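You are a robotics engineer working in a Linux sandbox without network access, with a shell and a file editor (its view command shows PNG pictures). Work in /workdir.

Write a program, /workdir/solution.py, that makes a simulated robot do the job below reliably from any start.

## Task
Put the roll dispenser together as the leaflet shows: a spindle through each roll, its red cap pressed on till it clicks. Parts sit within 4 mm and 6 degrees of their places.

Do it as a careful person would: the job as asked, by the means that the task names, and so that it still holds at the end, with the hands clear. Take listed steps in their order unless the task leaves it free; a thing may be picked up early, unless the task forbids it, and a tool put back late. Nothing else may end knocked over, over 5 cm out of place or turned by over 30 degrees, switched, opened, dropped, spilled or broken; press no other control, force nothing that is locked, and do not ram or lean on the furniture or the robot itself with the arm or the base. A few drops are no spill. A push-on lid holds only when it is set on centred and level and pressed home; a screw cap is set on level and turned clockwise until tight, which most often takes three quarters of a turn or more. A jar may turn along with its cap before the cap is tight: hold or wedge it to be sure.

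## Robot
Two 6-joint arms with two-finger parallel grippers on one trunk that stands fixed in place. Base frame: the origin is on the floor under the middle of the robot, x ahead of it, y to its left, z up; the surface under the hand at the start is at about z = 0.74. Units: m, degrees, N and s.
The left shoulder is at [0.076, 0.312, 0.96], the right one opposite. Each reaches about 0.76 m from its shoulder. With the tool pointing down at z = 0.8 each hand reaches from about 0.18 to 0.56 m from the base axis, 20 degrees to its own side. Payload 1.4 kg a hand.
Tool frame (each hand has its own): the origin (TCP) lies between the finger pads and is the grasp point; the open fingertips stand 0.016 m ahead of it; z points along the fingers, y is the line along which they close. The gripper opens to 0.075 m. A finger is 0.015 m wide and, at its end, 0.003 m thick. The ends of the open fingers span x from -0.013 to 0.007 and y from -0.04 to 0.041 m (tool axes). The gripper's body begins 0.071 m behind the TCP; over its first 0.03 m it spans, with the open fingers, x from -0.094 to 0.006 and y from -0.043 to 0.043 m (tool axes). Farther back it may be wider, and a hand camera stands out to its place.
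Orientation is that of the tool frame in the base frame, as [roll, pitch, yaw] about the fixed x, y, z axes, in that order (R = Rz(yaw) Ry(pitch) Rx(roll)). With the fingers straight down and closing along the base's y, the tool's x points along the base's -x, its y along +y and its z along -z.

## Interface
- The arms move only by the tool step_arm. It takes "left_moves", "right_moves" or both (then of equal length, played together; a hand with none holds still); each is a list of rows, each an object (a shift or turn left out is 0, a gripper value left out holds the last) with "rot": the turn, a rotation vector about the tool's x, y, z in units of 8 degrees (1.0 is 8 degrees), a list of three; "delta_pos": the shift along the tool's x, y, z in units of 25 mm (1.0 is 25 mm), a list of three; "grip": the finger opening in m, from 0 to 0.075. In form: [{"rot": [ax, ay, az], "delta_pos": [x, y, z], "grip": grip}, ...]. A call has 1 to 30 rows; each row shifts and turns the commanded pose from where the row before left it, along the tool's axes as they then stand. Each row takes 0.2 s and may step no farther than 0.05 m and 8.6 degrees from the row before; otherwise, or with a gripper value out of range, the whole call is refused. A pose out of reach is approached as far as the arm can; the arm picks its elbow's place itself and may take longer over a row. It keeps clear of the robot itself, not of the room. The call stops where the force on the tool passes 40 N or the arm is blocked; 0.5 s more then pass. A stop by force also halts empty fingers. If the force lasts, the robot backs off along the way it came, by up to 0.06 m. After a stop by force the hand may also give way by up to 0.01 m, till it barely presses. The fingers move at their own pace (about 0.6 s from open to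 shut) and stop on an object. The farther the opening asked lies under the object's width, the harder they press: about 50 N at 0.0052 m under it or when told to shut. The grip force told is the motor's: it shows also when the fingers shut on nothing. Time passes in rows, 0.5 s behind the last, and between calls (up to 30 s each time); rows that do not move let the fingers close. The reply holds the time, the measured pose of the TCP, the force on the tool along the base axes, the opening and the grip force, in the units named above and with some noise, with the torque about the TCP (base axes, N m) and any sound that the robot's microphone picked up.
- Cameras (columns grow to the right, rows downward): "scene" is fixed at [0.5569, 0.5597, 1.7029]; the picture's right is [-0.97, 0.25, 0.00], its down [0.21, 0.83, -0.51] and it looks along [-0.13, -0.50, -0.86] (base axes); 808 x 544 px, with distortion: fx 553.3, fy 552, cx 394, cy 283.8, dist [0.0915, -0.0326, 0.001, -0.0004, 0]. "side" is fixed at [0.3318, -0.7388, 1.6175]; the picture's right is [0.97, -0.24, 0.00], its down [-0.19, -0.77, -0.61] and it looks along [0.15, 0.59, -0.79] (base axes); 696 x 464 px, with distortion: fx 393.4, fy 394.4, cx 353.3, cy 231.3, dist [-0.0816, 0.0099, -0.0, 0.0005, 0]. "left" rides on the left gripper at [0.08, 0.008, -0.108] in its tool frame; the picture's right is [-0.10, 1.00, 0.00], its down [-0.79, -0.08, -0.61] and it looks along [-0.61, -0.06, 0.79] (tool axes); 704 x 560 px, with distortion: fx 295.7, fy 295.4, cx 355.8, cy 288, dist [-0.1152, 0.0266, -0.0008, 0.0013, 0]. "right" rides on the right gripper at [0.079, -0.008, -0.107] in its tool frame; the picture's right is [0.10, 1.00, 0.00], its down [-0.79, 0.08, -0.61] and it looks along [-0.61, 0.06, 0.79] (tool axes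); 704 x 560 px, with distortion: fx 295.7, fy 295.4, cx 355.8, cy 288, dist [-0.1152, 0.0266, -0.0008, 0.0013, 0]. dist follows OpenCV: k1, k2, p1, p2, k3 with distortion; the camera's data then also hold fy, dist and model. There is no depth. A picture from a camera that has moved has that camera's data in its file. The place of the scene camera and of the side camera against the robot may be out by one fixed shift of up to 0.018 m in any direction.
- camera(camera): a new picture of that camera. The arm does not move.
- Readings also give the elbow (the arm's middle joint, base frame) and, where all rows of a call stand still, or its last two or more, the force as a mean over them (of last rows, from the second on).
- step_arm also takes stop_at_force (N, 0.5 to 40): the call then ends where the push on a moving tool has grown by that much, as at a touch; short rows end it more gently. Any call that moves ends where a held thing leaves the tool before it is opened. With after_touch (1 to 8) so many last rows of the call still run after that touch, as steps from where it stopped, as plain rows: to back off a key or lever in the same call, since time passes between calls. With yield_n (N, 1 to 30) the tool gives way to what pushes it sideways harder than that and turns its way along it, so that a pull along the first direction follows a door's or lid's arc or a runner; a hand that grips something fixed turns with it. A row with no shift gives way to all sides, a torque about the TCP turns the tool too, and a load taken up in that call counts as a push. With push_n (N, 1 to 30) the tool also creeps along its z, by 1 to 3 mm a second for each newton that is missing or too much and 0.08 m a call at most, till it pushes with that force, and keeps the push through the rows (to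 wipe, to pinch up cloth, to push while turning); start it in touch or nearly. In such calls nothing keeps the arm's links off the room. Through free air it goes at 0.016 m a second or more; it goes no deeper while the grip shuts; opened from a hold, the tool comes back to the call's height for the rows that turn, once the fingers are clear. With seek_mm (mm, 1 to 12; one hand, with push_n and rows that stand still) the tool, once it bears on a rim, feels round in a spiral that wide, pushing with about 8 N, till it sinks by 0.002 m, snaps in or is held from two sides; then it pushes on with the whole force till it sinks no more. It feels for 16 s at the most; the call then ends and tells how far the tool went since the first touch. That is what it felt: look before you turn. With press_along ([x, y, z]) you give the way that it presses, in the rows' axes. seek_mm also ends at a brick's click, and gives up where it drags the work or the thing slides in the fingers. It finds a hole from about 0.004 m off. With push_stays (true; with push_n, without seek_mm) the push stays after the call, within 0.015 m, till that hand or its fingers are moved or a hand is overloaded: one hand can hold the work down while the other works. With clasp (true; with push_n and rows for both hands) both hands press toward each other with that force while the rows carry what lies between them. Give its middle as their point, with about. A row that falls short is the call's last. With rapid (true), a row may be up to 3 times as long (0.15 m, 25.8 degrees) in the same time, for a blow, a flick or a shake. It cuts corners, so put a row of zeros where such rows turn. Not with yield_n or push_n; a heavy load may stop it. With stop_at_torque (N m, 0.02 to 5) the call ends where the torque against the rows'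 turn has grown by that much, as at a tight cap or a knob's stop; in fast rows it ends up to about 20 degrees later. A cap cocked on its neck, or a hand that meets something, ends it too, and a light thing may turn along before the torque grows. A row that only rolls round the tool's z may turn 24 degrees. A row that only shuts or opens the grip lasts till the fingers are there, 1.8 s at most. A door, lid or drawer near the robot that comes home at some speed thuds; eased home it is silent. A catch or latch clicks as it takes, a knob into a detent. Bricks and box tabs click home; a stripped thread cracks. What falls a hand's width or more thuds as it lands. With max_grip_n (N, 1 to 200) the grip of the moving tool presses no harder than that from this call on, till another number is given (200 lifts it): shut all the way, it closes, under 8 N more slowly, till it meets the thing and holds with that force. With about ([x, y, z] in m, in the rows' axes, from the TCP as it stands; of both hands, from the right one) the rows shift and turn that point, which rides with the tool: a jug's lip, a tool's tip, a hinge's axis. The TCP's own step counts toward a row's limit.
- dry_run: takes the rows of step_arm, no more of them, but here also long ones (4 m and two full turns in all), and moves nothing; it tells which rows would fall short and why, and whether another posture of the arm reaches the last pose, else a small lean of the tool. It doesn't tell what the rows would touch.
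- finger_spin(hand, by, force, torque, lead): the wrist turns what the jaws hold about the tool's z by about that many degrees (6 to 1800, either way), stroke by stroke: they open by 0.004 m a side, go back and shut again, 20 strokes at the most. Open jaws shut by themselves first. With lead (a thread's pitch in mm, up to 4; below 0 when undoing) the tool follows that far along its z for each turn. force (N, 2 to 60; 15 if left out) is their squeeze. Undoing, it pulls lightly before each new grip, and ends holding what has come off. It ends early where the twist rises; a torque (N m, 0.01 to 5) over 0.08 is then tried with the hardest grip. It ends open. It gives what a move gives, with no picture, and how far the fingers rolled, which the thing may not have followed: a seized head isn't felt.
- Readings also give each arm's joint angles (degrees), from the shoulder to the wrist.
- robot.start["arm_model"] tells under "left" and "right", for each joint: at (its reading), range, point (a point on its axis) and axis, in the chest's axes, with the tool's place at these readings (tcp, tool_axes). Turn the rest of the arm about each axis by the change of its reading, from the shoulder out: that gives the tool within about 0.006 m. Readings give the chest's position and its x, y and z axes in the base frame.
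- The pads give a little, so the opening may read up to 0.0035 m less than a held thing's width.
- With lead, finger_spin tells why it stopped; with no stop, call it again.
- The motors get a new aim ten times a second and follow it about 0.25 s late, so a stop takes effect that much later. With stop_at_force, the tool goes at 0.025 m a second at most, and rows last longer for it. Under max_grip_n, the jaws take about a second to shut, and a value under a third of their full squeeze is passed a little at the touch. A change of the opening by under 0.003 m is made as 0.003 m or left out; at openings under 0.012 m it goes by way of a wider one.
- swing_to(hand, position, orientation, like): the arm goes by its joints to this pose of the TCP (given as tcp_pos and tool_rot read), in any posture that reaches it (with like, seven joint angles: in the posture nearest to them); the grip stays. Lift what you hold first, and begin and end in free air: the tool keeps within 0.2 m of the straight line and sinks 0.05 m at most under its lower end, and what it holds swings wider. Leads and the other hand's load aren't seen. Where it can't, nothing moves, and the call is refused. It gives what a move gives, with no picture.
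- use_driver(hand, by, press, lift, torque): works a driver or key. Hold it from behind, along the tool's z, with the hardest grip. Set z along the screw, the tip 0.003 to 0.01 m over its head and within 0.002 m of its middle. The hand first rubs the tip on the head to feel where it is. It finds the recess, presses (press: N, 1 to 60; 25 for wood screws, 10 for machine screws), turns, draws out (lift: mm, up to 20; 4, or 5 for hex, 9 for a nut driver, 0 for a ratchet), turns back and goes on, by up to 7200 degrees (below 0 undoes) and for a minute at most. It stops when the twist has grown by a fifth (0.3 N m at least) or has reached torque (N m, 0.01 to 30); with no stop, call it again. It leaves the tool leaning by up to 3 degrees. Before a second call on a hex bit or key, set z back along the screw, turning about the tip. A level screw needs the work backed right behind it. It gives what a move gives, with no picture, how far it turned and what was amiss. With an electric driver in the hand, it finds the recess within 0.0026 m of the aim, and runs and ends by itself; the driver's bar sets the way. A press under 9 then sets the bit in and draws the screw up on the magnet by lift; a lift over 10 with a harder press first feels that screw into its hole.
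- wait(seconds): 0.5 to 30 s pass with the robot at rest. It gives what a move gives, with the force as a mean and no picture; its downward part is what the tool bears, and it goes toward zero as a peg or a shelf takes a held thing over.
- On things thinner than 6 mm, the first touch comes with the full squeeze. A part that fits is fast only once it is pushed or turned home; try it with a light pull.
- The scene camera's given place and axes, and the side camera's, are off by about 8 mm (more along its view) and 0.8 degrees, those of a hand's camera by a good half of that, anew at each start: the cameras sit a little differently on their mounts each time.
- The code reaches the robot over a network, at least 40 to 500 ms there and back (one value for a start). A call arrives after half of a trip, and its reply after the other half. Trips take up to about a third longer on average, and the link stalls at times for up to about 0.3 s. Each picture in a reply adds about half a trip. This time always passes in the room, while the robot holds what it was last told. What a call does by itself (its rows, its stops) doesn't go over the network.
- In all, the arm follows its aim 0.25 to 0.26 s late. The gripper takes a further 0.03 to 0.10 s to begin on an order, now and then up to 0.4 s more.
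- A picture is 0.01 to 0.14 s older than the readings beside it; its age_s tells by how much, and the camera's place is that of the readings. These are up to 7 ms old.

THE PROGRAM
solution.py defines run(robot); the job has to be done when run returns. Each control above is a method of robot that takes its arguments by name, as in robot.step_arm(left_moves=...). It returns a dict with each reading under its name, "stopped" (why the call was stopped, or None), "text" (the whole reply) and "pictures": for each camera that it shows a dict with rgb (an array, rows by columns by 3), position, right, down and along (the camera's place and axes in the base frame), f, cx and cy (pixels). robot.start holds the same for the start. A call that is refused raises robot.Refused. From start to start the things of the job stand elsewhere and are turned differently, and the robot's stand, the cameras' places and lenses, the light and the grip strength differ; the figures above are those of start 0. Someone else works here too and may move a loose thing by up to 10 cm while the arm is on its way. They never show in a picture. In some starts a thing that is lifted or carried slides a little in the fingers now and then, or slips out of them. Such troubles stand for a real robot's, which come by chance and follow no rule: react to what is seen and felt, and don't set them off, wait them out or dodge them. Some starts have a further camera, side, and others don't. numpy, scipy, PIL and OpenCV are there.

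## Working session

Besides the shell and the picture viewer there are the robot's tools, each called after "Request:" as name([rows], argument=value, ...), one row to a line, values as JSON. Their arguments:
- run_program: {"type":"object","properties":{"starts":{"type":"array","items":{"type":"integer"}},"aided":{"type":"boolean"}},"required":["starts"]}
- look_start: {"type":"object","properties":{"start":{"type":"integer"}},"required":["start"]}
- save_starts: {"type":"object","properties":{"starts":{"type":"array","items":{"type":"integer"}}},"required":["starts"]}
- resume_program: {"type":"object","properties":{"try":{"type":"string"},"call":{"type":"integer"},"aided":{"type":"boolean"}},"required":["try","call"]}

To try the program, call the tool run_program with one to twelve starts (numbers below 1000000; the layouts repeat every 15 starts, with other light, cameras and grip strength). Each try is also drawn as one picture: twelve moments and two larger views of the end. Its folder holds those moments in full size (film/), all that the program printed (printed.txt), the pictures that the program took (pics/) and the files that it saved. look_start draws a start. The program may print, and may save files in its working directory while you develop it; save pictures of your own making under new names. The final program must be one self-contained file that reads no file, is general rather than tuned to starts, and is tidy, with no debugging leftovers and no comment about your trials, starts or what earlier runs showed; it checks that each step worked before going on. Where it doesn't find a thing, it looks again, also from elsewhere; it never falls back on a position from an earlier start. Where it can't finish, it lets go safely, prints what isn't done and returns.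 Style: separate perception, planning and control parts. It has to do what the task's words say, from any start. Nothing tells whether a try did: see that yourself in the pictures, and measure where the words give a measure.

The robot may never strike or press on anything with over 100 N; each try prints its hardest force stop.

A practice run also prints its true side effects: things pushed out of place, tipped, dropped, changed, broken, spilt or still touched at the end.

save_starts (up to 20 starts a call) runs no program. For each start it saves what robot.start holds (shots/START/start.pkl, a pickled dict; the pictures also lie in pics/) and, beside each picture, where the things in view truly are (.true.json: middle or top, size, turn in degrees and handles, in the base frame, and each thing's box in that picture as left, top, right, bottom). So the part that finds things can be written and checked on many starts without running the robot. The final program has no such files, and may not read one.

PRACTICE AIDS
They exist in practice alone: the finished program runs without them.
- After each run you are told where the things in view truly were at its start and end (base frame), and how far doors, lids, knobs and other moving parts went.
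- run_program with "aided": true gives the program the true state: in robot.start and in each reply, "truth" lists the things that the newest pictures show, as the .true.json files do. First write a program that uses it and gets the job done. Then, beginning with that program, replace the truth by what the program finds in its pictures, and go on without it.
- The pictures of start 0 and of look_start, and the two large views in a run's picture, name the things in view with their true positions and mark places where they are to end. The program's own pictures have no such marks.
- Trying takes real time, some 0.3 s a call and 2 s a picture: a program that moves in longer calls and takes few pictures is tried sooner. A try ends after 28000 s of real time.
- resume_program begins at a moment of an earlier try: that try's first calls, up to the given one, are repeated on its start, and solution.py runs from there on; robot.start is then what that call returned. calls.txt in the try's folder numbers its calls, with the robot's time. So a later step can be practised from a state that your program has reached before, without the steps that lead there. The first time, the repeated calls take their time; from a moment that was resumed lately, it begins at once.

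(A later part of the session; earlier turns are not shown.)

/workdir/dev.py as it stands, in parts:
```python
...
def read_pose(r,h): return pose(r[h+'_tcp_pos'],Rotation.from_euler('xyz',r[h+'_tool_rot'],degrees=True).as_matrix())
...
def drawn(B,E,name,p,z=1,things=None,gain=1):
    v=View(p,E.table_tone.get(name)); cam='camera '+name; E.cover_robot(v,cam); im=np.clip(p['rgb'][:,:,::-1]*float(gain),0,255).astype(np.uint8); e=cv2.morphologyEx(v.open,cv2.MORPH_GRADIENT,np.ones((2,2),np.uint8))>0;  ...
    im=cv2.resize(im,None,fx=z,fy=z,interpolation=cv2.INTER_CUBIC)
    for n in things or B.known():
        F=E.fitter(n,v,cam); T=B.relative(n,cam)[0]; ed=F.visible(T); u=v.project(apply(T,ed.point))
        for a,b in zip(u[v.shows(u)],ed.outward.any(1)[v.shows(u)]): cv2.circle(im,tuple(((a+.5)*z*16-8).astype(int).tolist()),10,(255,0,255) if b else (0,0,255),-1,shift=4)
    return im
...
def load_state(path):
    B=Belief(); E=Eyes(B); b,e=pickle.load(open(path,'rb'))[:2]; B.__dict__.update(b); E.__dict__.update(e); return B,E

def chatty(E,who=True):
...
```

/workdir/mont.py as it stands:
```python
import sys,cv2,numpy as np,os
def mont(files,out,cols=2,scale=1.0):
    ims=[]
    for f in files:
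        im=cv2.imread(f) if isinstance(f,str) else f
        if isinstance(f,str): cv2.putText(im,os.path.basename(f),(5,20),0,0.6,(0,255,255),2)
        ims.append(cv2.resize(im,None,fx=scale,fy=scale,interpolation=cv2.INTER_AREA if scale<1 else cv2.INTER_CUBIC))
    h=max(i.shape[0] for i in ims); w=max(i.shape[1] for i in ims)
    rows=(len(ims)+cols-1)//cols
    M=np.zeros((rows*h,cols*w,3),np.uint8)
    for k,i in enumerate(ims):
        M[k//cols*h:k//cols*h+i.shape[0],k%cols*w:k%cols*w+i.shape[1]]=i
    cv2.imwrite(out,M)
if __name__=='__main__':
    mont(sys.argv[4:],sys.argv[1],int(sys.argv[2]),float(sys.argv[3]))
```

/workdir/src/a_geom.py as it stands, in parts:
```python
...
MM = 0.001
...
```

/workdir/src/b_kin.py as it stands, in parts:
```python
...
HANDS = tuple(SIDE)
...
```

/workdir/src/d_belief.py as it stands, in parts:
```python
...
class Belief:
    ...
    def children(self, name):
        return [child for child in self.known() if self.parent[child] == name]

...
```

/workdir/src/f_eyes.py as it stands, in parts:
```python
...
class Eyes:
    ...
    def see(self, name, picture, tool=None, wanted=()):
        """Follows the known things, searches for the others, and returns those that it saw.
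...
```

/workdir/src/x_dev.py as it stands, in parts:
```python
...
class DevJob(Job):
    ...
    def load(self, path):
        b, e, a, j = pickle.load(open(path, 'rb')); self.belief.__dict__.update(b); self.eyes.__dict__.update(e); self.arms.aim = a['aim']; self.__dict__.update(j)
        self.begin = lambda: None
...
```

```bash
cd /workdir; cat src/e_view.py src/f_eyes.py
```

```text
# ======================================================================================
# Perception: fitting a shape to a picture
# ======================================================================================
Sighting = namedtuple('Sighting', 'pose weights rest count matched coloured evidence share')


class View:
    """One picture: its lens, maps of how well each pixel suits each colour, and where the robot hides it."""

    def __init__(self, picture, table_tone=None):
        self.focus = np.array([picture['f'], picture.get('fy', picture['f'])])
        self.centre = np.array([picture['cx'], picture['cy']])
        self.distortion = np.r_[picture.get('dist', []), np.zeros(5)][:5]
        rgb = cv2.GaussianBlur(picture['rgb'].astype(np.float32), (0, 0), 0.7)
        self.size = np.array(rgb.shape[1::-1])
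        self.red = rgb[..., 0]
        self.contrast = rgb - 0.6 * rgb.mean(2, keepdims=True)
        red, green, blue = np.log(cv2.GaussianBlur(rgb, (0, 0), 0.7) + 4).transpose(2, 0, 1)
        tones = np.dstack([red - blue, red + blue - 2 * green, (red + green + blue) / 3])
        self.table_tone = self.find_table(tones, table_tone)
        warm, pink, light = (tones - self.table_tone.astype(np.float32)).transpose(2, 0, 1)
        plain = ramp(warm, 0.05, 0.16) * ramp(warm, 0.75, 0.5) * ramp(np.abs(pink), 0.45, 0.25)
        self.colours = np.array([
            plain * ramp(light, -0.3, 0.1),
            plain * ramp(light, -0.9, -0.5),
            ramp(light, -0.35, -0.7) * ramp(np.abs(pink), 0.5, 0.3) * ramp(warm, 0.9, 0.6) * ramp(warm, 0, 0.1),
            ramp(pink, 0.25, 0.55) * ramp(warm, 0.4, 0.7),
            ramp(pink, -0.5, -0.9) * ramp(warm + pink, 0.1, -0.3),
            ramp(warm, 0.5, 0.75) * ramp(pink, 0.35, 0.15) * ramp(warm + pink, 0.2, 0.45),
            ramp(warm, 0.16, 0.08) * ramp(np.abs(pink), 0.16, 0.08) * ramp(light, -0.8, -0.5)])
        self.open = np.pad(np.ones(self.size[::-1] - 8, np.uint8), 4)

    @staticmethod
    def find_table(tones, guess):
        """The table is the bluest large surface."""
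        tones = tones[::4, ::4].reshape(-1, 3)
        tones = tones[tones[:, 2] > 3.7]
        tone = np.median(tones[tones[:, 0] <= np.percentile(tones[:, 0], 12)], 0) if guess is None else guess
        for _ in range(3):
            near = norm(tones[:, :2] - tone[:2], axis=1) < 0.07
            if near.mean() > 0.04:
                tone = np.median(tones[near], 0)
        return tone

    def project(self, points):
        """Pixels of points in the camera's frame; far outside the picture for what the lens can't see."""
        flat = points[..., :2] / np.maximum(points[..., 2:], 1e-3)
        x, y = flat[..., :1], flat[..., 1:]
        k1, k2, p1, p2, k3 = self.distortion
        r2 = np.minimum(x * x + y * y, 3.0)
        bent = flat * (1 + r2 * (k1 + r2 * (k2 + r2 * k3)) + 2 * (p1 * y + p2 * x)) + r2 * (p2, p1)
        return bent * self.focus + self.centre

    def cover(self, points, margin=3):
        """Marks the convex hull of the points as hidden."""
        points = points[points[:, 2] > 0.02]
        if len(points) > 2:
            hull = cv2.convexHull(np.clip(self.project(points), -3000, 3000).astype(np.int32))
            cv2.fillConvexPoly(self.open, hull, 0)
            cv2.polylines(self.open, [hull], True, 0, 2 * margin + 1)

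    def index(self, pixels):
        pixels = np.clip(pixels + 0.5, 0, self.size - 1).astype(np.int32)
        return pixels[..., 1], pixels[..., 0]

    def shows(self, pixels):
        return self.open[self.index(pixels)] > 0

    def suits(self, pixels, colour):
        return self.colours[(colour, *self.index(pixels))]

    def redness(self, pixels):
        return self.red[self.index(pixels)] + 1

    def sample(self, pixels):
        pixels = pixels.astype(np.float32)
        return cv2.remap(self.contrast, pixels, None, cv2.INTER_LINEAR, borderMode=cv2.BORDER_REPLICATE)


class Fitter:
    """Finds the pose, in the camera's frame, that lays a shape's edges on those of a picture."""

    def __init__(self, view, shape, others=()):
        self.view, self.shape, self.others = view, shape, others
        self.random, self.whole = np.random.default_rng(0), 1

    def in_plain_view(self, points):
        plain = self.view.shows(self.view.project(points))
        for shape, other in self.others:
            back = inverse(other)
            plain &= ~shape.hides(apply(back, points), back[:3, 3], 2 * MM)
        return plain

    def shows_patch(self, T, number):
        points, colour = self.shape.patches[number]
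        pixels = self.view.project(apply(T, points))
        return (self.view.suits(pixels, colour) * self.view.shows(pixels)).mean() > 0.4

    def visible(self, T):
        """The edges that neither point at the camera nor lie behind other things."""
        eye = inverse(T)[:3, 3]
        edges = self.shape.outline(eye)
        keep = norm(np.cross(edges.tangent, unit(edges.point - eye)), axis=1) > 0.3
        self.whole = keep.sum()
        for shape, other in self.others:
            back = inverse(other)
            keep[keep] = ~shape.hides(apply(back @ T, edges.point[keep]), back[:3, 3], 0.0)
        return subset(edges, keep & (apply(T, edges.point)[:, 2] > 0.03))

    def laid(self, edges, T):
        """Pixels, outward normals, the pixels' change with a twist, and pixels to a metre."""
        points = apply(T, edges.point)
        pixels = self.view.project(points)
        lens = (self.view.project(points[:, None] + 1e-5 * np.eye(3)) - pixels[:, None]).transpose(0, 2, 1) / 1e-5
        along = unit(np.einsum('nij,nj->ni', lens, edges.tangent @ T[:3, :3].T))
        normals = along[:, ::-1] * (-1, 1)
        facing = np.einsum('ni,nij,nj->n', normals, lens, edges.outward @ T[:3, :3].T)
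        J = np.concatenate([lens, np.cross((points - T[:3, 3])[:, None], lens)], 2)
        return pixels, normals * np.where(facing < 0, -1, 1)[:, None], J, self.view.focus[0] / points[:, 2]

    def scatter(self, T, cov):
        """Tries many poses drawn from the prior, in ever narrower rounds, by the colours along the outline."""
        view, edges = self.view, self.visible(T)
        edges = subset(edges, (np.abs(view.project(apply(T, edges.point)) - view.centre) < view.size * 0.6).all(1))
        rim = edges.outward.any(1)
        edges = subset(edges, np.argsort(self.random.random(len(rim)) * np.where(rim, 1, 3))[:180])
        if len(edges.point) < 8:
            return T
        rim = edges.outward.any(1)
        values, vectors = np.linalg.eigh(cov)
        root = vectors * np.sqrt(np.maximum(values, 0))
        centre, width = np.zeros(6), 1.3
        for _ in range(6):
            pixels, normals, J, scale = self.laid(edges, nudged(T, root @ centre))
            blur = width * np.percentile(norm(np.einsum('ni,nik->nk', normals, J @ root), axis=1), 80)
            if blur < 0.9:
                break
            draws = self.random.normal(size=(1500 if blur > 6 else 500, 6)) * width
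            tried = pixels + (draws @ (J @ root).reshape(-1, 6).T).reshape(len(draws), -1, 2)
            step = normals * np.clip(np.minimum(blur / 2, 4 * MM * scale), 2, 8)[:, None]
            gain = rim * (view.suits(tried - step, edges.colour) - view.suits(tried + step, edges.colour))
            if blur < 8:
                jump = np.abs(view.sample(tried + 1.2 * normals) - view.sample(tried - 1.2 * normals)).sum(2)
                gain = gain + 0.6 * jump / (jump + 15)
            score = (gain * view.shows(tried)).mean(1) - 0.002 * ((centre + draws) ** 2).sum(1)
            best = np.argsort(-score)[:8]
            best = best[norm((tried[best] - tried[best[0]]).mean(1), axis=1) < blur / 2]
            centre, width = centre + draws[best].mean(0), width * 0.42
        return nudged(T, root @ centre)

    def find_edges(self, edges, pixels, normals, reach):
        """How far along each normal the likeliest edge lies, and how clear it is."""
        offsets = np.arange(-reach - 1, reach + 1.01, 0.5)
        line = pixels[:, None] + normals[:, None] * offsets[:, None]
        aside = (normals[:, ::-1] * (1, -1))[:, None]
        profile = sum(self.view.sample(line + k * aside) for k in (-1, 0, 1)) / 3
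        slope = norm(profile[:, 2:] - profile[:, :-2], axis=2)
        middle, line, offsets = slope[:, 1:-1], line[:, 2:-2], offsets[2:-2]
        colour, step = edges.colour[:, None], 2 * normals[:, None]
        sides = self.view.suits(line - step, colour) - self.view.suits(line + step, colour)
        score = middle / (middle + 4) * (1 + 0.7 * sides * edges.outward.any(1)[:, None])
        score *= np.exp(-(offsets / reach) ** 2) * ((middle >= slope[:, 2:]) & (middle > slope[:, :-2]) & (middle > 1.8))
        rows, best = np.arange(len(pixels)), score.argmax(1)
        a, b, c = (slope[rows, best + k] for k in range(3))
        return offsets[best] + 0.25 * (a - c) / np.minimum(a - 2 * b + c, -1e-6), (score.max(1) > 0) * np.minimum(b / 6, 1)

    def fit(self, expected, cov, floor=spread(0.25, 0.1)):
        """The sighting nearest to the expected pose, or None where too little of the shape is in view."""
        cov = cov + spread(0.3, 0.15)
        T, stiffness = self.scatter(expected, cov), np.linalg.inv(cov)
        for turn_number, reach in enumerate((4, 3, 2, 2)):
            if turn_number % 2 == 0:
                edges = self.visible(T)
                edges = subset(edges, self.view.shows(self.view.project(apply(T, edges.point))))
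                if len(edges.point) < 10:
                    return None
            pixels, normals, J, scale = self.laid(edges, T)
            J = np.einsum('ni,nik->nk', normals, J)
            offsets, clear = self.find_edges(edges, pixels, normals, reach)
            noise = 0.5 * np.sqrt(max(1.0, clear.sum() / 50))
            step, strayed = np.zeros(6), twist_between(expected, T)
            for _ in range(5):
                weight = clear / (1 + ((offsets - J @ step) / (0.35 * reach)) ** 2) ** 2 / noise ** 2
                step = np.linalg.solve(J.T * weight @ J + stiffness, J.T * weight @ offsets - stiffness @ strayed)
            T = nudged(T, step)
        misses, rim = offsets - J @ step, edges.outward.any(1)
        swell = rim * np.hypot(0.3, 0.25 * MM * scale)
        packed = np.linalg.qr(np.c_[J, swell, misses] * np.sqrt(weight)[:, None], mode='r')[:6]
        A, bias, rest = packed[:, :6], packed[:, 6], packed[:, 7]
        whiten = np.linalg.inv(np.linalg.cholesky(np.eye(6) + np.outer(bias, bias) + A @ floor @ A.T))
        hits = (clear > 0) & (np.abs(misses) < 1.1)
        inside = self.view.suits(pixels - 2.5 * normals, edges.colour)[rim]
        return Sighting(T, whiten @ A, whiten @ rest, len(hits), hits.mean(), inside.mean() if rim.any() else 0.0,
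                        (clear * hits).sum() - 0.6 * (~hits).sum(), len(hits) / self.whole)


# ======================================================================================
# Perception: finding and following the things
# ======================================================================================
# Things that look like no other, and so can show where a camera stands.
LANDMARKS = ('frame', *ROLLS, 'bar')
# Parts of these larger things can be taken for the thing, so they have to be found first.
MISTAKABLE = {'white roll': ['frame'], 'bar': ['frame', 'rest'], **dict.fromkeys(SPINDLES, ['frame', 'rest', 'bar'])}
SEARCH_YAWS = {'leaflet': range(-140, -39, 2), **dict.fromkeys(('rest', *SPINDLES), range(0, 360, 4)),
               **dict.fromkeys(('frame', 'bar', *ROLLS), range(0, 180, 4)), **dict.fromkeys(CAPS, range(0, 180, 10))}


class Sweep:
    """Searches the whole table, as one picture shows it, for a shape's colours."""
    STEP = 0.004
    XS, YS = np.arange(0.0, 1.1, STEP), np.arange(-1.1, 1.1, STEP)
    GRID = np.stack(np.meshgrid(XS, YS, [0.0], indexing='ij'), -1).reshape(-1, 3)

    def __init__(self, view, camera):
        self.view, self.to_camera, self.pixels = view, inverse(camera), {}
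        blue = (self.layer(TABLE, BLUE) > 0).reshape(len(self.XS), -1).astype(np.uint8)
        top = self.GRID[cv2.morphologyEx(blue, cv2.MORPH_OPEN, np.ones((7, 7), np.uint8)).ravel() > 0, :2]
        self.low, self.high = (top.min(0), top.max(0)) if len(top) else (np.zeros(2), np.ones(2))
        low, high = np.maximum(self.low - 0.1, (0.12, -0.95)), np.minimum(self.high + 0.1, (0.9, 0.95))
        self.spots = np.flatnonzero(((self.GRID[:, :2] > low) & (self.GRID[:, :2] < high)).all(1))

    def layer(self, height, colour):
        """A plan of the colour at this height: 0.5 where it shows, -0.5 where not, 0 where hidden."""
        height = TABLE + round((height - TABLE) / 0.006) * 0.006
        if height not in self.pixels:
            self.pixels[height] = self.view.index(self.view.project(apply(self.to_camera, self.GRID + EZ * height)))
        return ((self.view.colours[colour] - 0.5) * self.view.open)[self.pixels[height]]

    def offsets(self, points, yaw):
        cells = np.round(points @ turn(EZ * yaw).T / self.STEP).astype(int)
        return cells[:, 0] * len(self.YS) + cells[:, 1]

    @staticmethod
    def mean(layer, spots, offsets):
        return layer.take(spots + offsets[:, None], mode='clip').mean(0)

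    def candidates(self, shape, lie, yaws, count=6):
        patches = [(apply(lie, points), colour) for points, colour in shape.patches]
        layers = [self.layer(points[:, 2].mean(), colour) for points, colour in patches]
        corners = apply(lie, np.vstack(shape.corners))
        low, high, main = corners.min(0) - 0.007, corners.max(0) + 0.007, patches[0][1]
        shares = lattice(*[np.linspace(0, 1, 7)] * 2, [0])
        ring = low + shares[(shares[:, :2] % 1 == 0).any(1)] * (high - low)
        around = np.minimum(self.layer(TABLE, main), self.layer(min(high[2] - 0.007, TABLE + 0.05), main))
        size = (high - low)[:2]
        stride = 2 if size.min() > 0.05 else 1
        spots = self.spots[(self.spots % len(self.YS) % stride == 0) & (self.spots // len(self.YS) % stride == 0)]
        found = []
        for yaw in yaws:
            offsets = [self.offsets(points, yaw) for points, _ in patches]
            left = spots
            for pair in offsets[0][[[1, -2], [2, -1]]]:
                left = left[self.mean(layers[0], left, pair) > 0.1]
            inside = np.mean([self.mean(layer, left, o) for layer, o in zip(layers, offsets)], 0)
            score = 2 * inside if patches[-1][1] == BLUE else inside - self.mean(around, left, self.offsets(ring, yaw))
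            found += [(score[k], left[k], yaw) for k in np.argsort(-score)[:30] if score[k] > 0.3]
        chosen = []
        for score, spot, yaw in sorted(found, reverse=True):
            if len(chosen) < count and all(norm(self.GRID[spot] - p) > np.clip(0.4 * size.min(), 0.025, 0.05) for p, _ in chosen):
                chosen.append((self.GRID[spot], yaw))
        return [flat_pose(*p, yaw) @ lie for p, yaw in chosen]


class Eyes:
    """Brings each new picture into the belief."""

    def __init__(self, belief):
        self.belief = belief
        self.given_mount, self.table_tone, self.calibrated = {}, {}, set()

    def see(self, name, picture, tool=None, wanted=()):
        """Follows the known things, searches for the others, and returns those that it saw.

        A thing that is wanted or should show, but isn't seen at its place, is searched for, too.
        """
        belief, camera = self.belief, f'camera {name}'
        self.place_camera(name, picture, tool)
        view = View(picture, self.table_tone.get(name))
        self.table_tone[name] = view.table_tone
        if name in HANDS and name not in self.calibrated and not belief.load(name):
            self.calibrate(name, view)
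        self.cover_robot(view, camera)
        before = belief.snapshot()
        seen, amiss = self.follow_all(view, camera, wanted)
        if self.is_astray(seen, amiss):
            belief.restore(before)
            belief.loosen(*((f'joints {name}', np.eye(6) * (1.5 * DEG) ** 2) if name in HANDS else (camera, spread(6, 0.6))))
            seen, amiss = self.follow_all(view, camera, wanted)
            if self.is_astray(seen, amiss):
                belief.restore(before)
                return set()
        if belief.known() and min(self.doubt(thing, camera) for thing in belief.known()) > 0.015:
            return seen
        sweep = Sweep(view, belief.pose(camera))
        for thing in THINGS:
            sought = thing not in belief.parent or thing in amiss and belief.parent[thing] in (None, 'rest')
            if sought and self.search(thing, sweep, camera):
                seen.add(thing)
        if name == 'scene':
            belief.table_top = sweep.low, sweep.high
        for cap in seen.intersection(CAPS):
            if belief.parent[cap] is None:
                self.tell_ends(cap, view, camera)
        return seen

    def place_camera(self, name, picture, tool):
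        belief, camera = self.belief, f'camera {name}'
        axes = np.c_[picture['right'], picture['down'], picture['along']]
        given = pose(picture['position'], Rotation.from_matrix(axes).as_matrix())
        if name not in HANDS:
            if not belief.knows(camera):
                belief.put(camera, None, given, spread(10, 0.8))
        elif name in self.given_mount:
            belief.set_reading(name, given @ inverse(self.given_mount[name]))
        else:
            self.given_mount[name] = inverse(tool) @ given
            belief.put(camera, name, self.given_mount[name], spread(4.5, 0.4))

    def calibrate(self, hand, view):
        belief, camera = self.belief, f'camera {hand}'
        sighting = Fitter(view, FingerEdges(belief.opening[hand])).fit(*belief.expected(hand, camera), spread(0.3, 0.3))
        if sighting and sighting.matched > 0.7:
            belief.learn(hand, camera, sighting)
            self.calibrated.add(hand)

    def cover_robot(self, view, camera):
        belief = self.belief
        to_camera = inverse(belief.pose(camera))
        for corners in mount_shape().corners:
            view.cover(apply(to_camera, lattice(*np.linspace(corners.min(0), corners.max(0), 8).T)))
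        for hand in HANDS:
            own = camera == f'camera {hand}'
            for corners in belief.gripper(hand).corners[:-1 if own else None]:
                points = np.vstack([corners, (corners[:, None] + corners).reshape(-1, 3) / 2])
                view.cover(apply(to_camera @ belief.pose(hand), points))
            if not own:
                centres = belief.balls(hand, belief.joints(hand))
                balls = apply(to_camera, centres[:, None] + ARM_RADIUS * unit(lattice(*[(-1, 0, 1)] * 3)))
                for pair in zip(balls, balls[1:]):
                    view.cover(np.vstack(pair))

    def fitter(self, thing, view, camera):
        belief = self.belief
        to_camera = inverse(belief.pose(camera))
        others = [(belief.shapes[name], to_camera @ belief.pose(name)) for name in belief.known() if name != thing]
        return Fitter(view, belief.shapes[thing], others)

    def doubt(self, thing, camera):
        return np.sqrt(np.trace(self.belief.expected(thing, camera)[1][:3, :3]))

    def follow_all(self, view, camera, wanted):
        """Returns the things that were seen, and those that should have been."""
        belief, seen = self.belief, set()
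        things = [thing for thing in belief.known() if self.is_in_view(thing, view, camera)]
        due = [thing for thing in things if thing != 'rest' and (thing in wanted or self.should_show(thing, view, camera))]

        def rank(thing):
            if thing not in LANDMARKS:
                return 1 + (thing in ('leaflet', 'rest'))
            sighting = self.doubt(thing, camera) > 0.01 and self.sight(thing, view, camera, np.zeros((6, 6)), True)
            return -sighting.matched ** 2 * sighting.share * (1.5 if thing == 'frame' else 1) if sighting else 0
        things.sort(key=rank)
        for may_have_moved, thing in itertools.product((False, True), things):
            if thing not in seen and belief.knows(thing) and (seen or thing in LANDMARKS or self.doubt(thing, camera) < 0.012):
                if self.follow(thing, view, camera, may_have_moved):
                    seen.add(thing)
        return seen, set(due) - seen

    @staticmethod
    def is_astray(seen, amiss):
        """Where most things fail to show, the camera's place is wrong rather than theirs."""
        return len(amiss & {*ROLLS, *CAPS}) > max(1, len(seen & {'frame', *ROLLS, *CAPS}))

    def is_in_view(self, thing, view, camera):
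        belief = self.belief
        if belief.parent[thing] in HANDS:
            return thing not in SPINDLES or camera != f'camera {belief.parent[thing]}'
        points = np.vstack([points for points, _ in belief.shapes[thing].patches])
        return view.shows(view.project(apply(belief.relative(thing, camera)[0], points))).any()

    def sight(self, thing, view, camera, play, strict):
        """A believable sighting of a known thing that has this much play on its parent, or None."""
        belief = self.belief
        expected, cov = belief.expected(thing, camera)
        axes = twist_turn((inverse(belief.pose(camera)) @ belief.pose(belief.parent[thing]))[:3, :3])
        sighting = self.fitter(thing, view, camera).fit(expected, cov + axes @ play @ axes.T, self.floor(thing))
        return sighting if self.believable(sighting, strict) else None

    def follow(self, thing, view, camera, may_have_moved):
        belief = self.belief
        play = belief.play(thing, may_have_moved)
        sighting = self.sight(thing, view, camera, play, may_have_moved or self.doubt(thing, camera) > 0.01)
        if sighting is None:
            if may_have_moved and belief.parent[thing] not in HANDS and thing != 'rest' and self.is_gone(thing, view, camera):
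                belief.forget(thing)
            return False
        belief.loosen(thing, play)
        if belief.surprise(thing, camera, sighting) > 22:
            belief.loosen(thing, -play)
            return False
        belief.learn(thing, camera, sighting)
        return True

    @staticmethod
    def believable(sighting, strict):
        if sighting is None or sighting.coloured < (0.35 if sighting.matched > 0.8 else 0.55):
            return False
        if strict:
            return sighting.matched > 0.64 and sighting.count >= 30 and sighting.share > 0.4
        return sighting.matched > 0.5 and sighting.count >= 20

    @staticmethod
    def floor(thing):
        """The least error of a sighting; the leaflet's sheet is only roughly known."""
        return spread(6, 1.5) if thing == 'leaflet' else spread(0.25, 0.1)

    def should_show(self, thing, view, camera):
        points = apply(self.belief.relative(thing, camera)[0], self.belief.shapes[thing].patches[0][0])
        return self.fitter(thing, view, camera).in_plain_view(points).mean() > 0.7

    def is_gone(self, thing, view, camera):
        """Whether a thing's place lies in plain view and doesn't show its colour."""
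        fitter, (expected, cov) = self.fitter(thing, view, camera), self.belief.expected(thing, camera)
        deviation = np.sqrt(np.diag(cov)[:3])
        points, colour = fitter.shape.patches[0]
        points = apply(expected, points)
        plain = fitter.in_plain_view(points)
        if norm(deviation) > 0.02 or plain.mean() < 0.5:
            return False
        shifts = lattice((-2, -1, 0, 1, 2), (-2, -1, 0, 1, 2), [0]) * deviation
        return view.suits(view.project(points[plain] + shifts[:, None]), colour).mean(1).max() < 0.45

    def places(self, thing, sweep):
        """Groups of poses at which a thing may lie, the likeliest first."""
        belief = self.belief
        if not all(map(belief.knows, MISTAKABLE.get(thing, ()))):
            return
        lies = [stance(thing)]
        if thing in SPINDLES:
            yield from ([T] for T in belief.pose('rest') @ REST_SLOTS if not self.is_taken(thing, T))
            lies.append(pose(EZ * TABLE) @ REST_SLOTS[1])
        quarters = 4 if thing in ('frame', *CAPS) else 1
        for k, lie in enumerate(lies):
            for place in sweep.candidates(self.sought_shape(thing), lie, np.array(SEARCH_YAWS[thing]) * DEG):
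                if not self.is_taken(thing, place, on_table=k == 0):
                    yield [nudged(place, np.r_[0, 0, 0, EZ * quarter * np.pi / 2]) for quarter in range(quarters)]

    def sought_shape(self, thing):
        """The rest is searched for once, while the spindles still lie on it."""
        return rest_shape(True) if thing == 'rest' else self.belief.shapes[thing]

    def search(self, thing, sweep, camera):
        belief, before = self.belief, self.belief.snapshot()
        for group in self.places(thing, sweep):
            found = [self.try_place(thing, T, sweep.view, camera) for T in group]
            if any(found):
                sighting, T = max(filter(None, found), key=lambda entry: entry[0].evidence)
                belief.forget(thing)
                belief.put(thing, None, T, lying(60, 30))
                belief.learn(thing, camera, sighting)
                for spindle, slot in zip(SPINDLES, REST_SLOTS) if thing == 'rest' else ():
                    belief.put(spindle, 'rest', slot, spread((2, 0.7, 0.7), 0.3))
                return True
        belief.restore(before)
        return False

    def try_place(self, thing, T, view, camera):
        """A good sighting near a pose on the table, and that pose bettered; or None."""
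        belief = self.belief
        for _ in range(2):
            belief.put(thing, None, T, lying(8, 20 if thing in CAPS else 5))
            fitter = Fitter(view, self.sought_shape(thing), self.fitter(thing, view, camera).others)
            sighting = fitter.fit(*self.around(thing, camera), self.floor(thing))
            if sighting is None or sighting.matched < 0.35:
                return None
            seen = belief.pose(camera) @ sighting.pose
            T = nudged(T, twist_between(T, seen) * (1, 1, 0, 0, 0, 1))
            least = 0.64 if thing in ('frame', 'rest') else 0.7
            if self.believable(sighting, True) and sighting.matched > least and sighting.matched * sighting.share > 0.42:
                whole = thing not in SPINDLES or fitter.shows_patch(sighting.pose, 1)
                return (sighting, T) if whole and not self.is_taken(thing, seen) else None
        return None

    def around(self, thing, camera):
        """The pose to fit a candidate from: its place in the picture is known, its tilt and distance less so."""
        expected, cov = self.belief.expected(thing, camera)
        ray = unit(expected[:3, 3])
        across = np.c_[np.eye(3) - np.outer(ray, ray), np.zeros((3, 3))]
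        cov = cov - cov @ across.T @ np.linalg.solve(across @ cov @ across.T + np.eye(3) * 0.008 ** 2, across @ cov)
        return expected, cov

    def is_taken(self, thing, T, on_table=False):
        """Whether another thing fills that place."""
        belief = self.belief
        points = apply(T, belief.shapes[thing].patches[0][0])
        others = [name for name in belief.known() if thing not in (name, belief.parent[name]) and (on_table or name != 'rest')]
        return any((belief.shapes[name].distance(apply(inverse(belief.pose(name)), points)) < 0.006).mean() > 0.4
                   for name in others)

    def tell_ends(self, cap, view, camera):
        """The bore is darker than the rim round it; the closed end is even."""
        belief = self.belief
        T = belief.relative(cap, camera)[0]
        slant = -unit(T[:3, 3]) @ T[:3, 0]
        bore_size = abs(slant) * 0.012 * view.focus[0] / T[2, 3]
        ring = np.array([turn(EX * angle) @ EY for angle in np.arange(12) * np.pi / 6])
        middle, rim = (apply(T, EX * np.sign(slant) * CAP_HALF + ring * radius) for radius in (0.002, 0.01))
        if bore_size > 3.5 and self.fitter(cap, view, camera).in_plain_view(middle).all():
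            ratio = np.median(view.redness(view.project(middle))) / np.median(view.redness(view.project(rim)))
            vote = (ramp(ratio, 0.85, 0.72) - 0.7 * ramp(ratio, 0.86, 0.94)) * ramp(bore_size, 3, 8)
            belief.mouth_votes[cap] += vote * np.sign(slant)
            if belief.mouth_votes[cap] < 0:
                belief.mouth_votes[cap] *= -1
                belief.local[cap] = belief.local[cap] @ HALF_TURN
```

```bash
cd /workdir; cat > rl.py <<'E'
# replay a look: rl.py run call [who] ; draws before/after
from dev import *
run,call=sys.argv[1],int(sys.argv[2]); who=sys.argv[3].split(',') if len(sys.argv)>3 else True
d=glob.glob(f'runs/{run}*')[0]
def entry(d,call):
    f=open(d+'/log.pkl','rb')
    for k in range(call+1): e=pickle.load(f)
    return e
name,kw,r=entry(d,call); cam=kw['camera']; p=r['pictures'][cam]
B,E=load_state(f'{d}/pre{call}.pkl'); wanted=pickle.load(open(f'{d}/pre{call}.pkl','rb'))[-1]
chatty(E,who)
t=time.time(); seen=E.see(cam,p,read_pose(r,cam) if cam in HANDS else None,wanted); print(seen,'%.1f'%(time.time()-t))
for n in B.children('frame'): print(n,B.local[n][:3,3]/MM)
cv2.imwrite('v/a.png',drawn(B,E,cam,p,z=float(os.environ.get('Z',1.6))))
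E
python3 rl.py 010_start7 323
```

```text
Traceback (most recent call last):
  File "/workdir/rl.py", line 12, in <module>
    t=time.time(); seen=E.see(cam,p,read_pose(r,cam) if cam in HANDS else None,wanted); print(seen,'%.1f'%(time.time()-t))
                                    ~~~~~~~~~^^^^^^^
  File "/workdir/dev.py", line 14, in read_pose
    def read_pose(r,h): return pose(r[h+'_tcp_pos'],Rotation.from_euler('xyz',r[h+'_tool_rot'],degrees=True).as_matrix())
                                    ~^^^^^^^^^^^^^^
KeyError: 'right_tcp_pos'
```

```bash
cd /workdir; sed -i 's/read_pose(r,cam) if cam in HANDS else None/None/' rl.py; python3 rl.py 010_start7 323
```

```text
    frame right sd2.5 135 m0.73 c0.62 e77 sh0.14 surp 13.7 [423.68  98.28 740.82]
    green roll right sd1.5 135 m0.41 c0.63 e7 sh0.52 surp 20.1 [492.23 121.22 772.43]
    white roll right sd1.3 149 m0.64 c0.68 e62 sh0.60 surp 72.7 [431.75 106.52 773.79]
    brown roll right sd1.3 201 m0.35 c0.55 e-20 sh0.69 surp 18.5 [375.78  86.79 776.65]
    bar right sd2.4 93 m0.95 c1.00 e83 sh0.61 surp 1.5 [332.38  72.49 820.66]
    spindle 1 right sd1.5 None  
    spindle 2 right sd1.5 None  
    spindle 3 right sd1.7 None  
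    cap 1 right sd1.9 None  
    cap 3 right sd1.4 14 m0.21 c0.38 e-4 sh0.22 surp 1.9 [397.01 224.96 775.4 ]
    green roll right sd5.5 129 m0.98 c0.77 e126 sh0.48 surp 74.1 [488.02 122.7  774.59]
    white roll right sd5.5 200 m0.98 c0.73 e194 sh0.81 surp 109.7 [429.94 103.33 776.14]
    brown roll right sd5.5 198 m0.96 c0.73 e181 sh0.71 surp 82.6 [373.23  87.53 775.54]
    spindle 1 right sd5.5 None  
    spindle 2 right sd5.5 None  
    spindle 3 right sd5.6 None  
    cap 1 right sd5.6 None  
    cap 3 right sd5.5 15 m0.93 c0.65 e13 sh0.23 surp 65.6 [392.33 226.45 775.12]
{'green roll', 'frame', 'brown roll', 'white roll', 'bar'} 1.1
green roll [-3.18 72.83 33.83]
white roll [-2.4  11.93 34.65]
brown roll [ -2.9  -47.61  35.06]
spindle 1 [  4.28 -43.9   36.26]
spindle 2 [ 4.85 16.25 35.67]
spindle 3 [ 4.39 75.28 35.84]
cap 1 [-126.61   76.08   34.45]
cap 2 [-127.24  -44.67   34.3 ]
cap 3 [-127.27   15.18   34.24]
```

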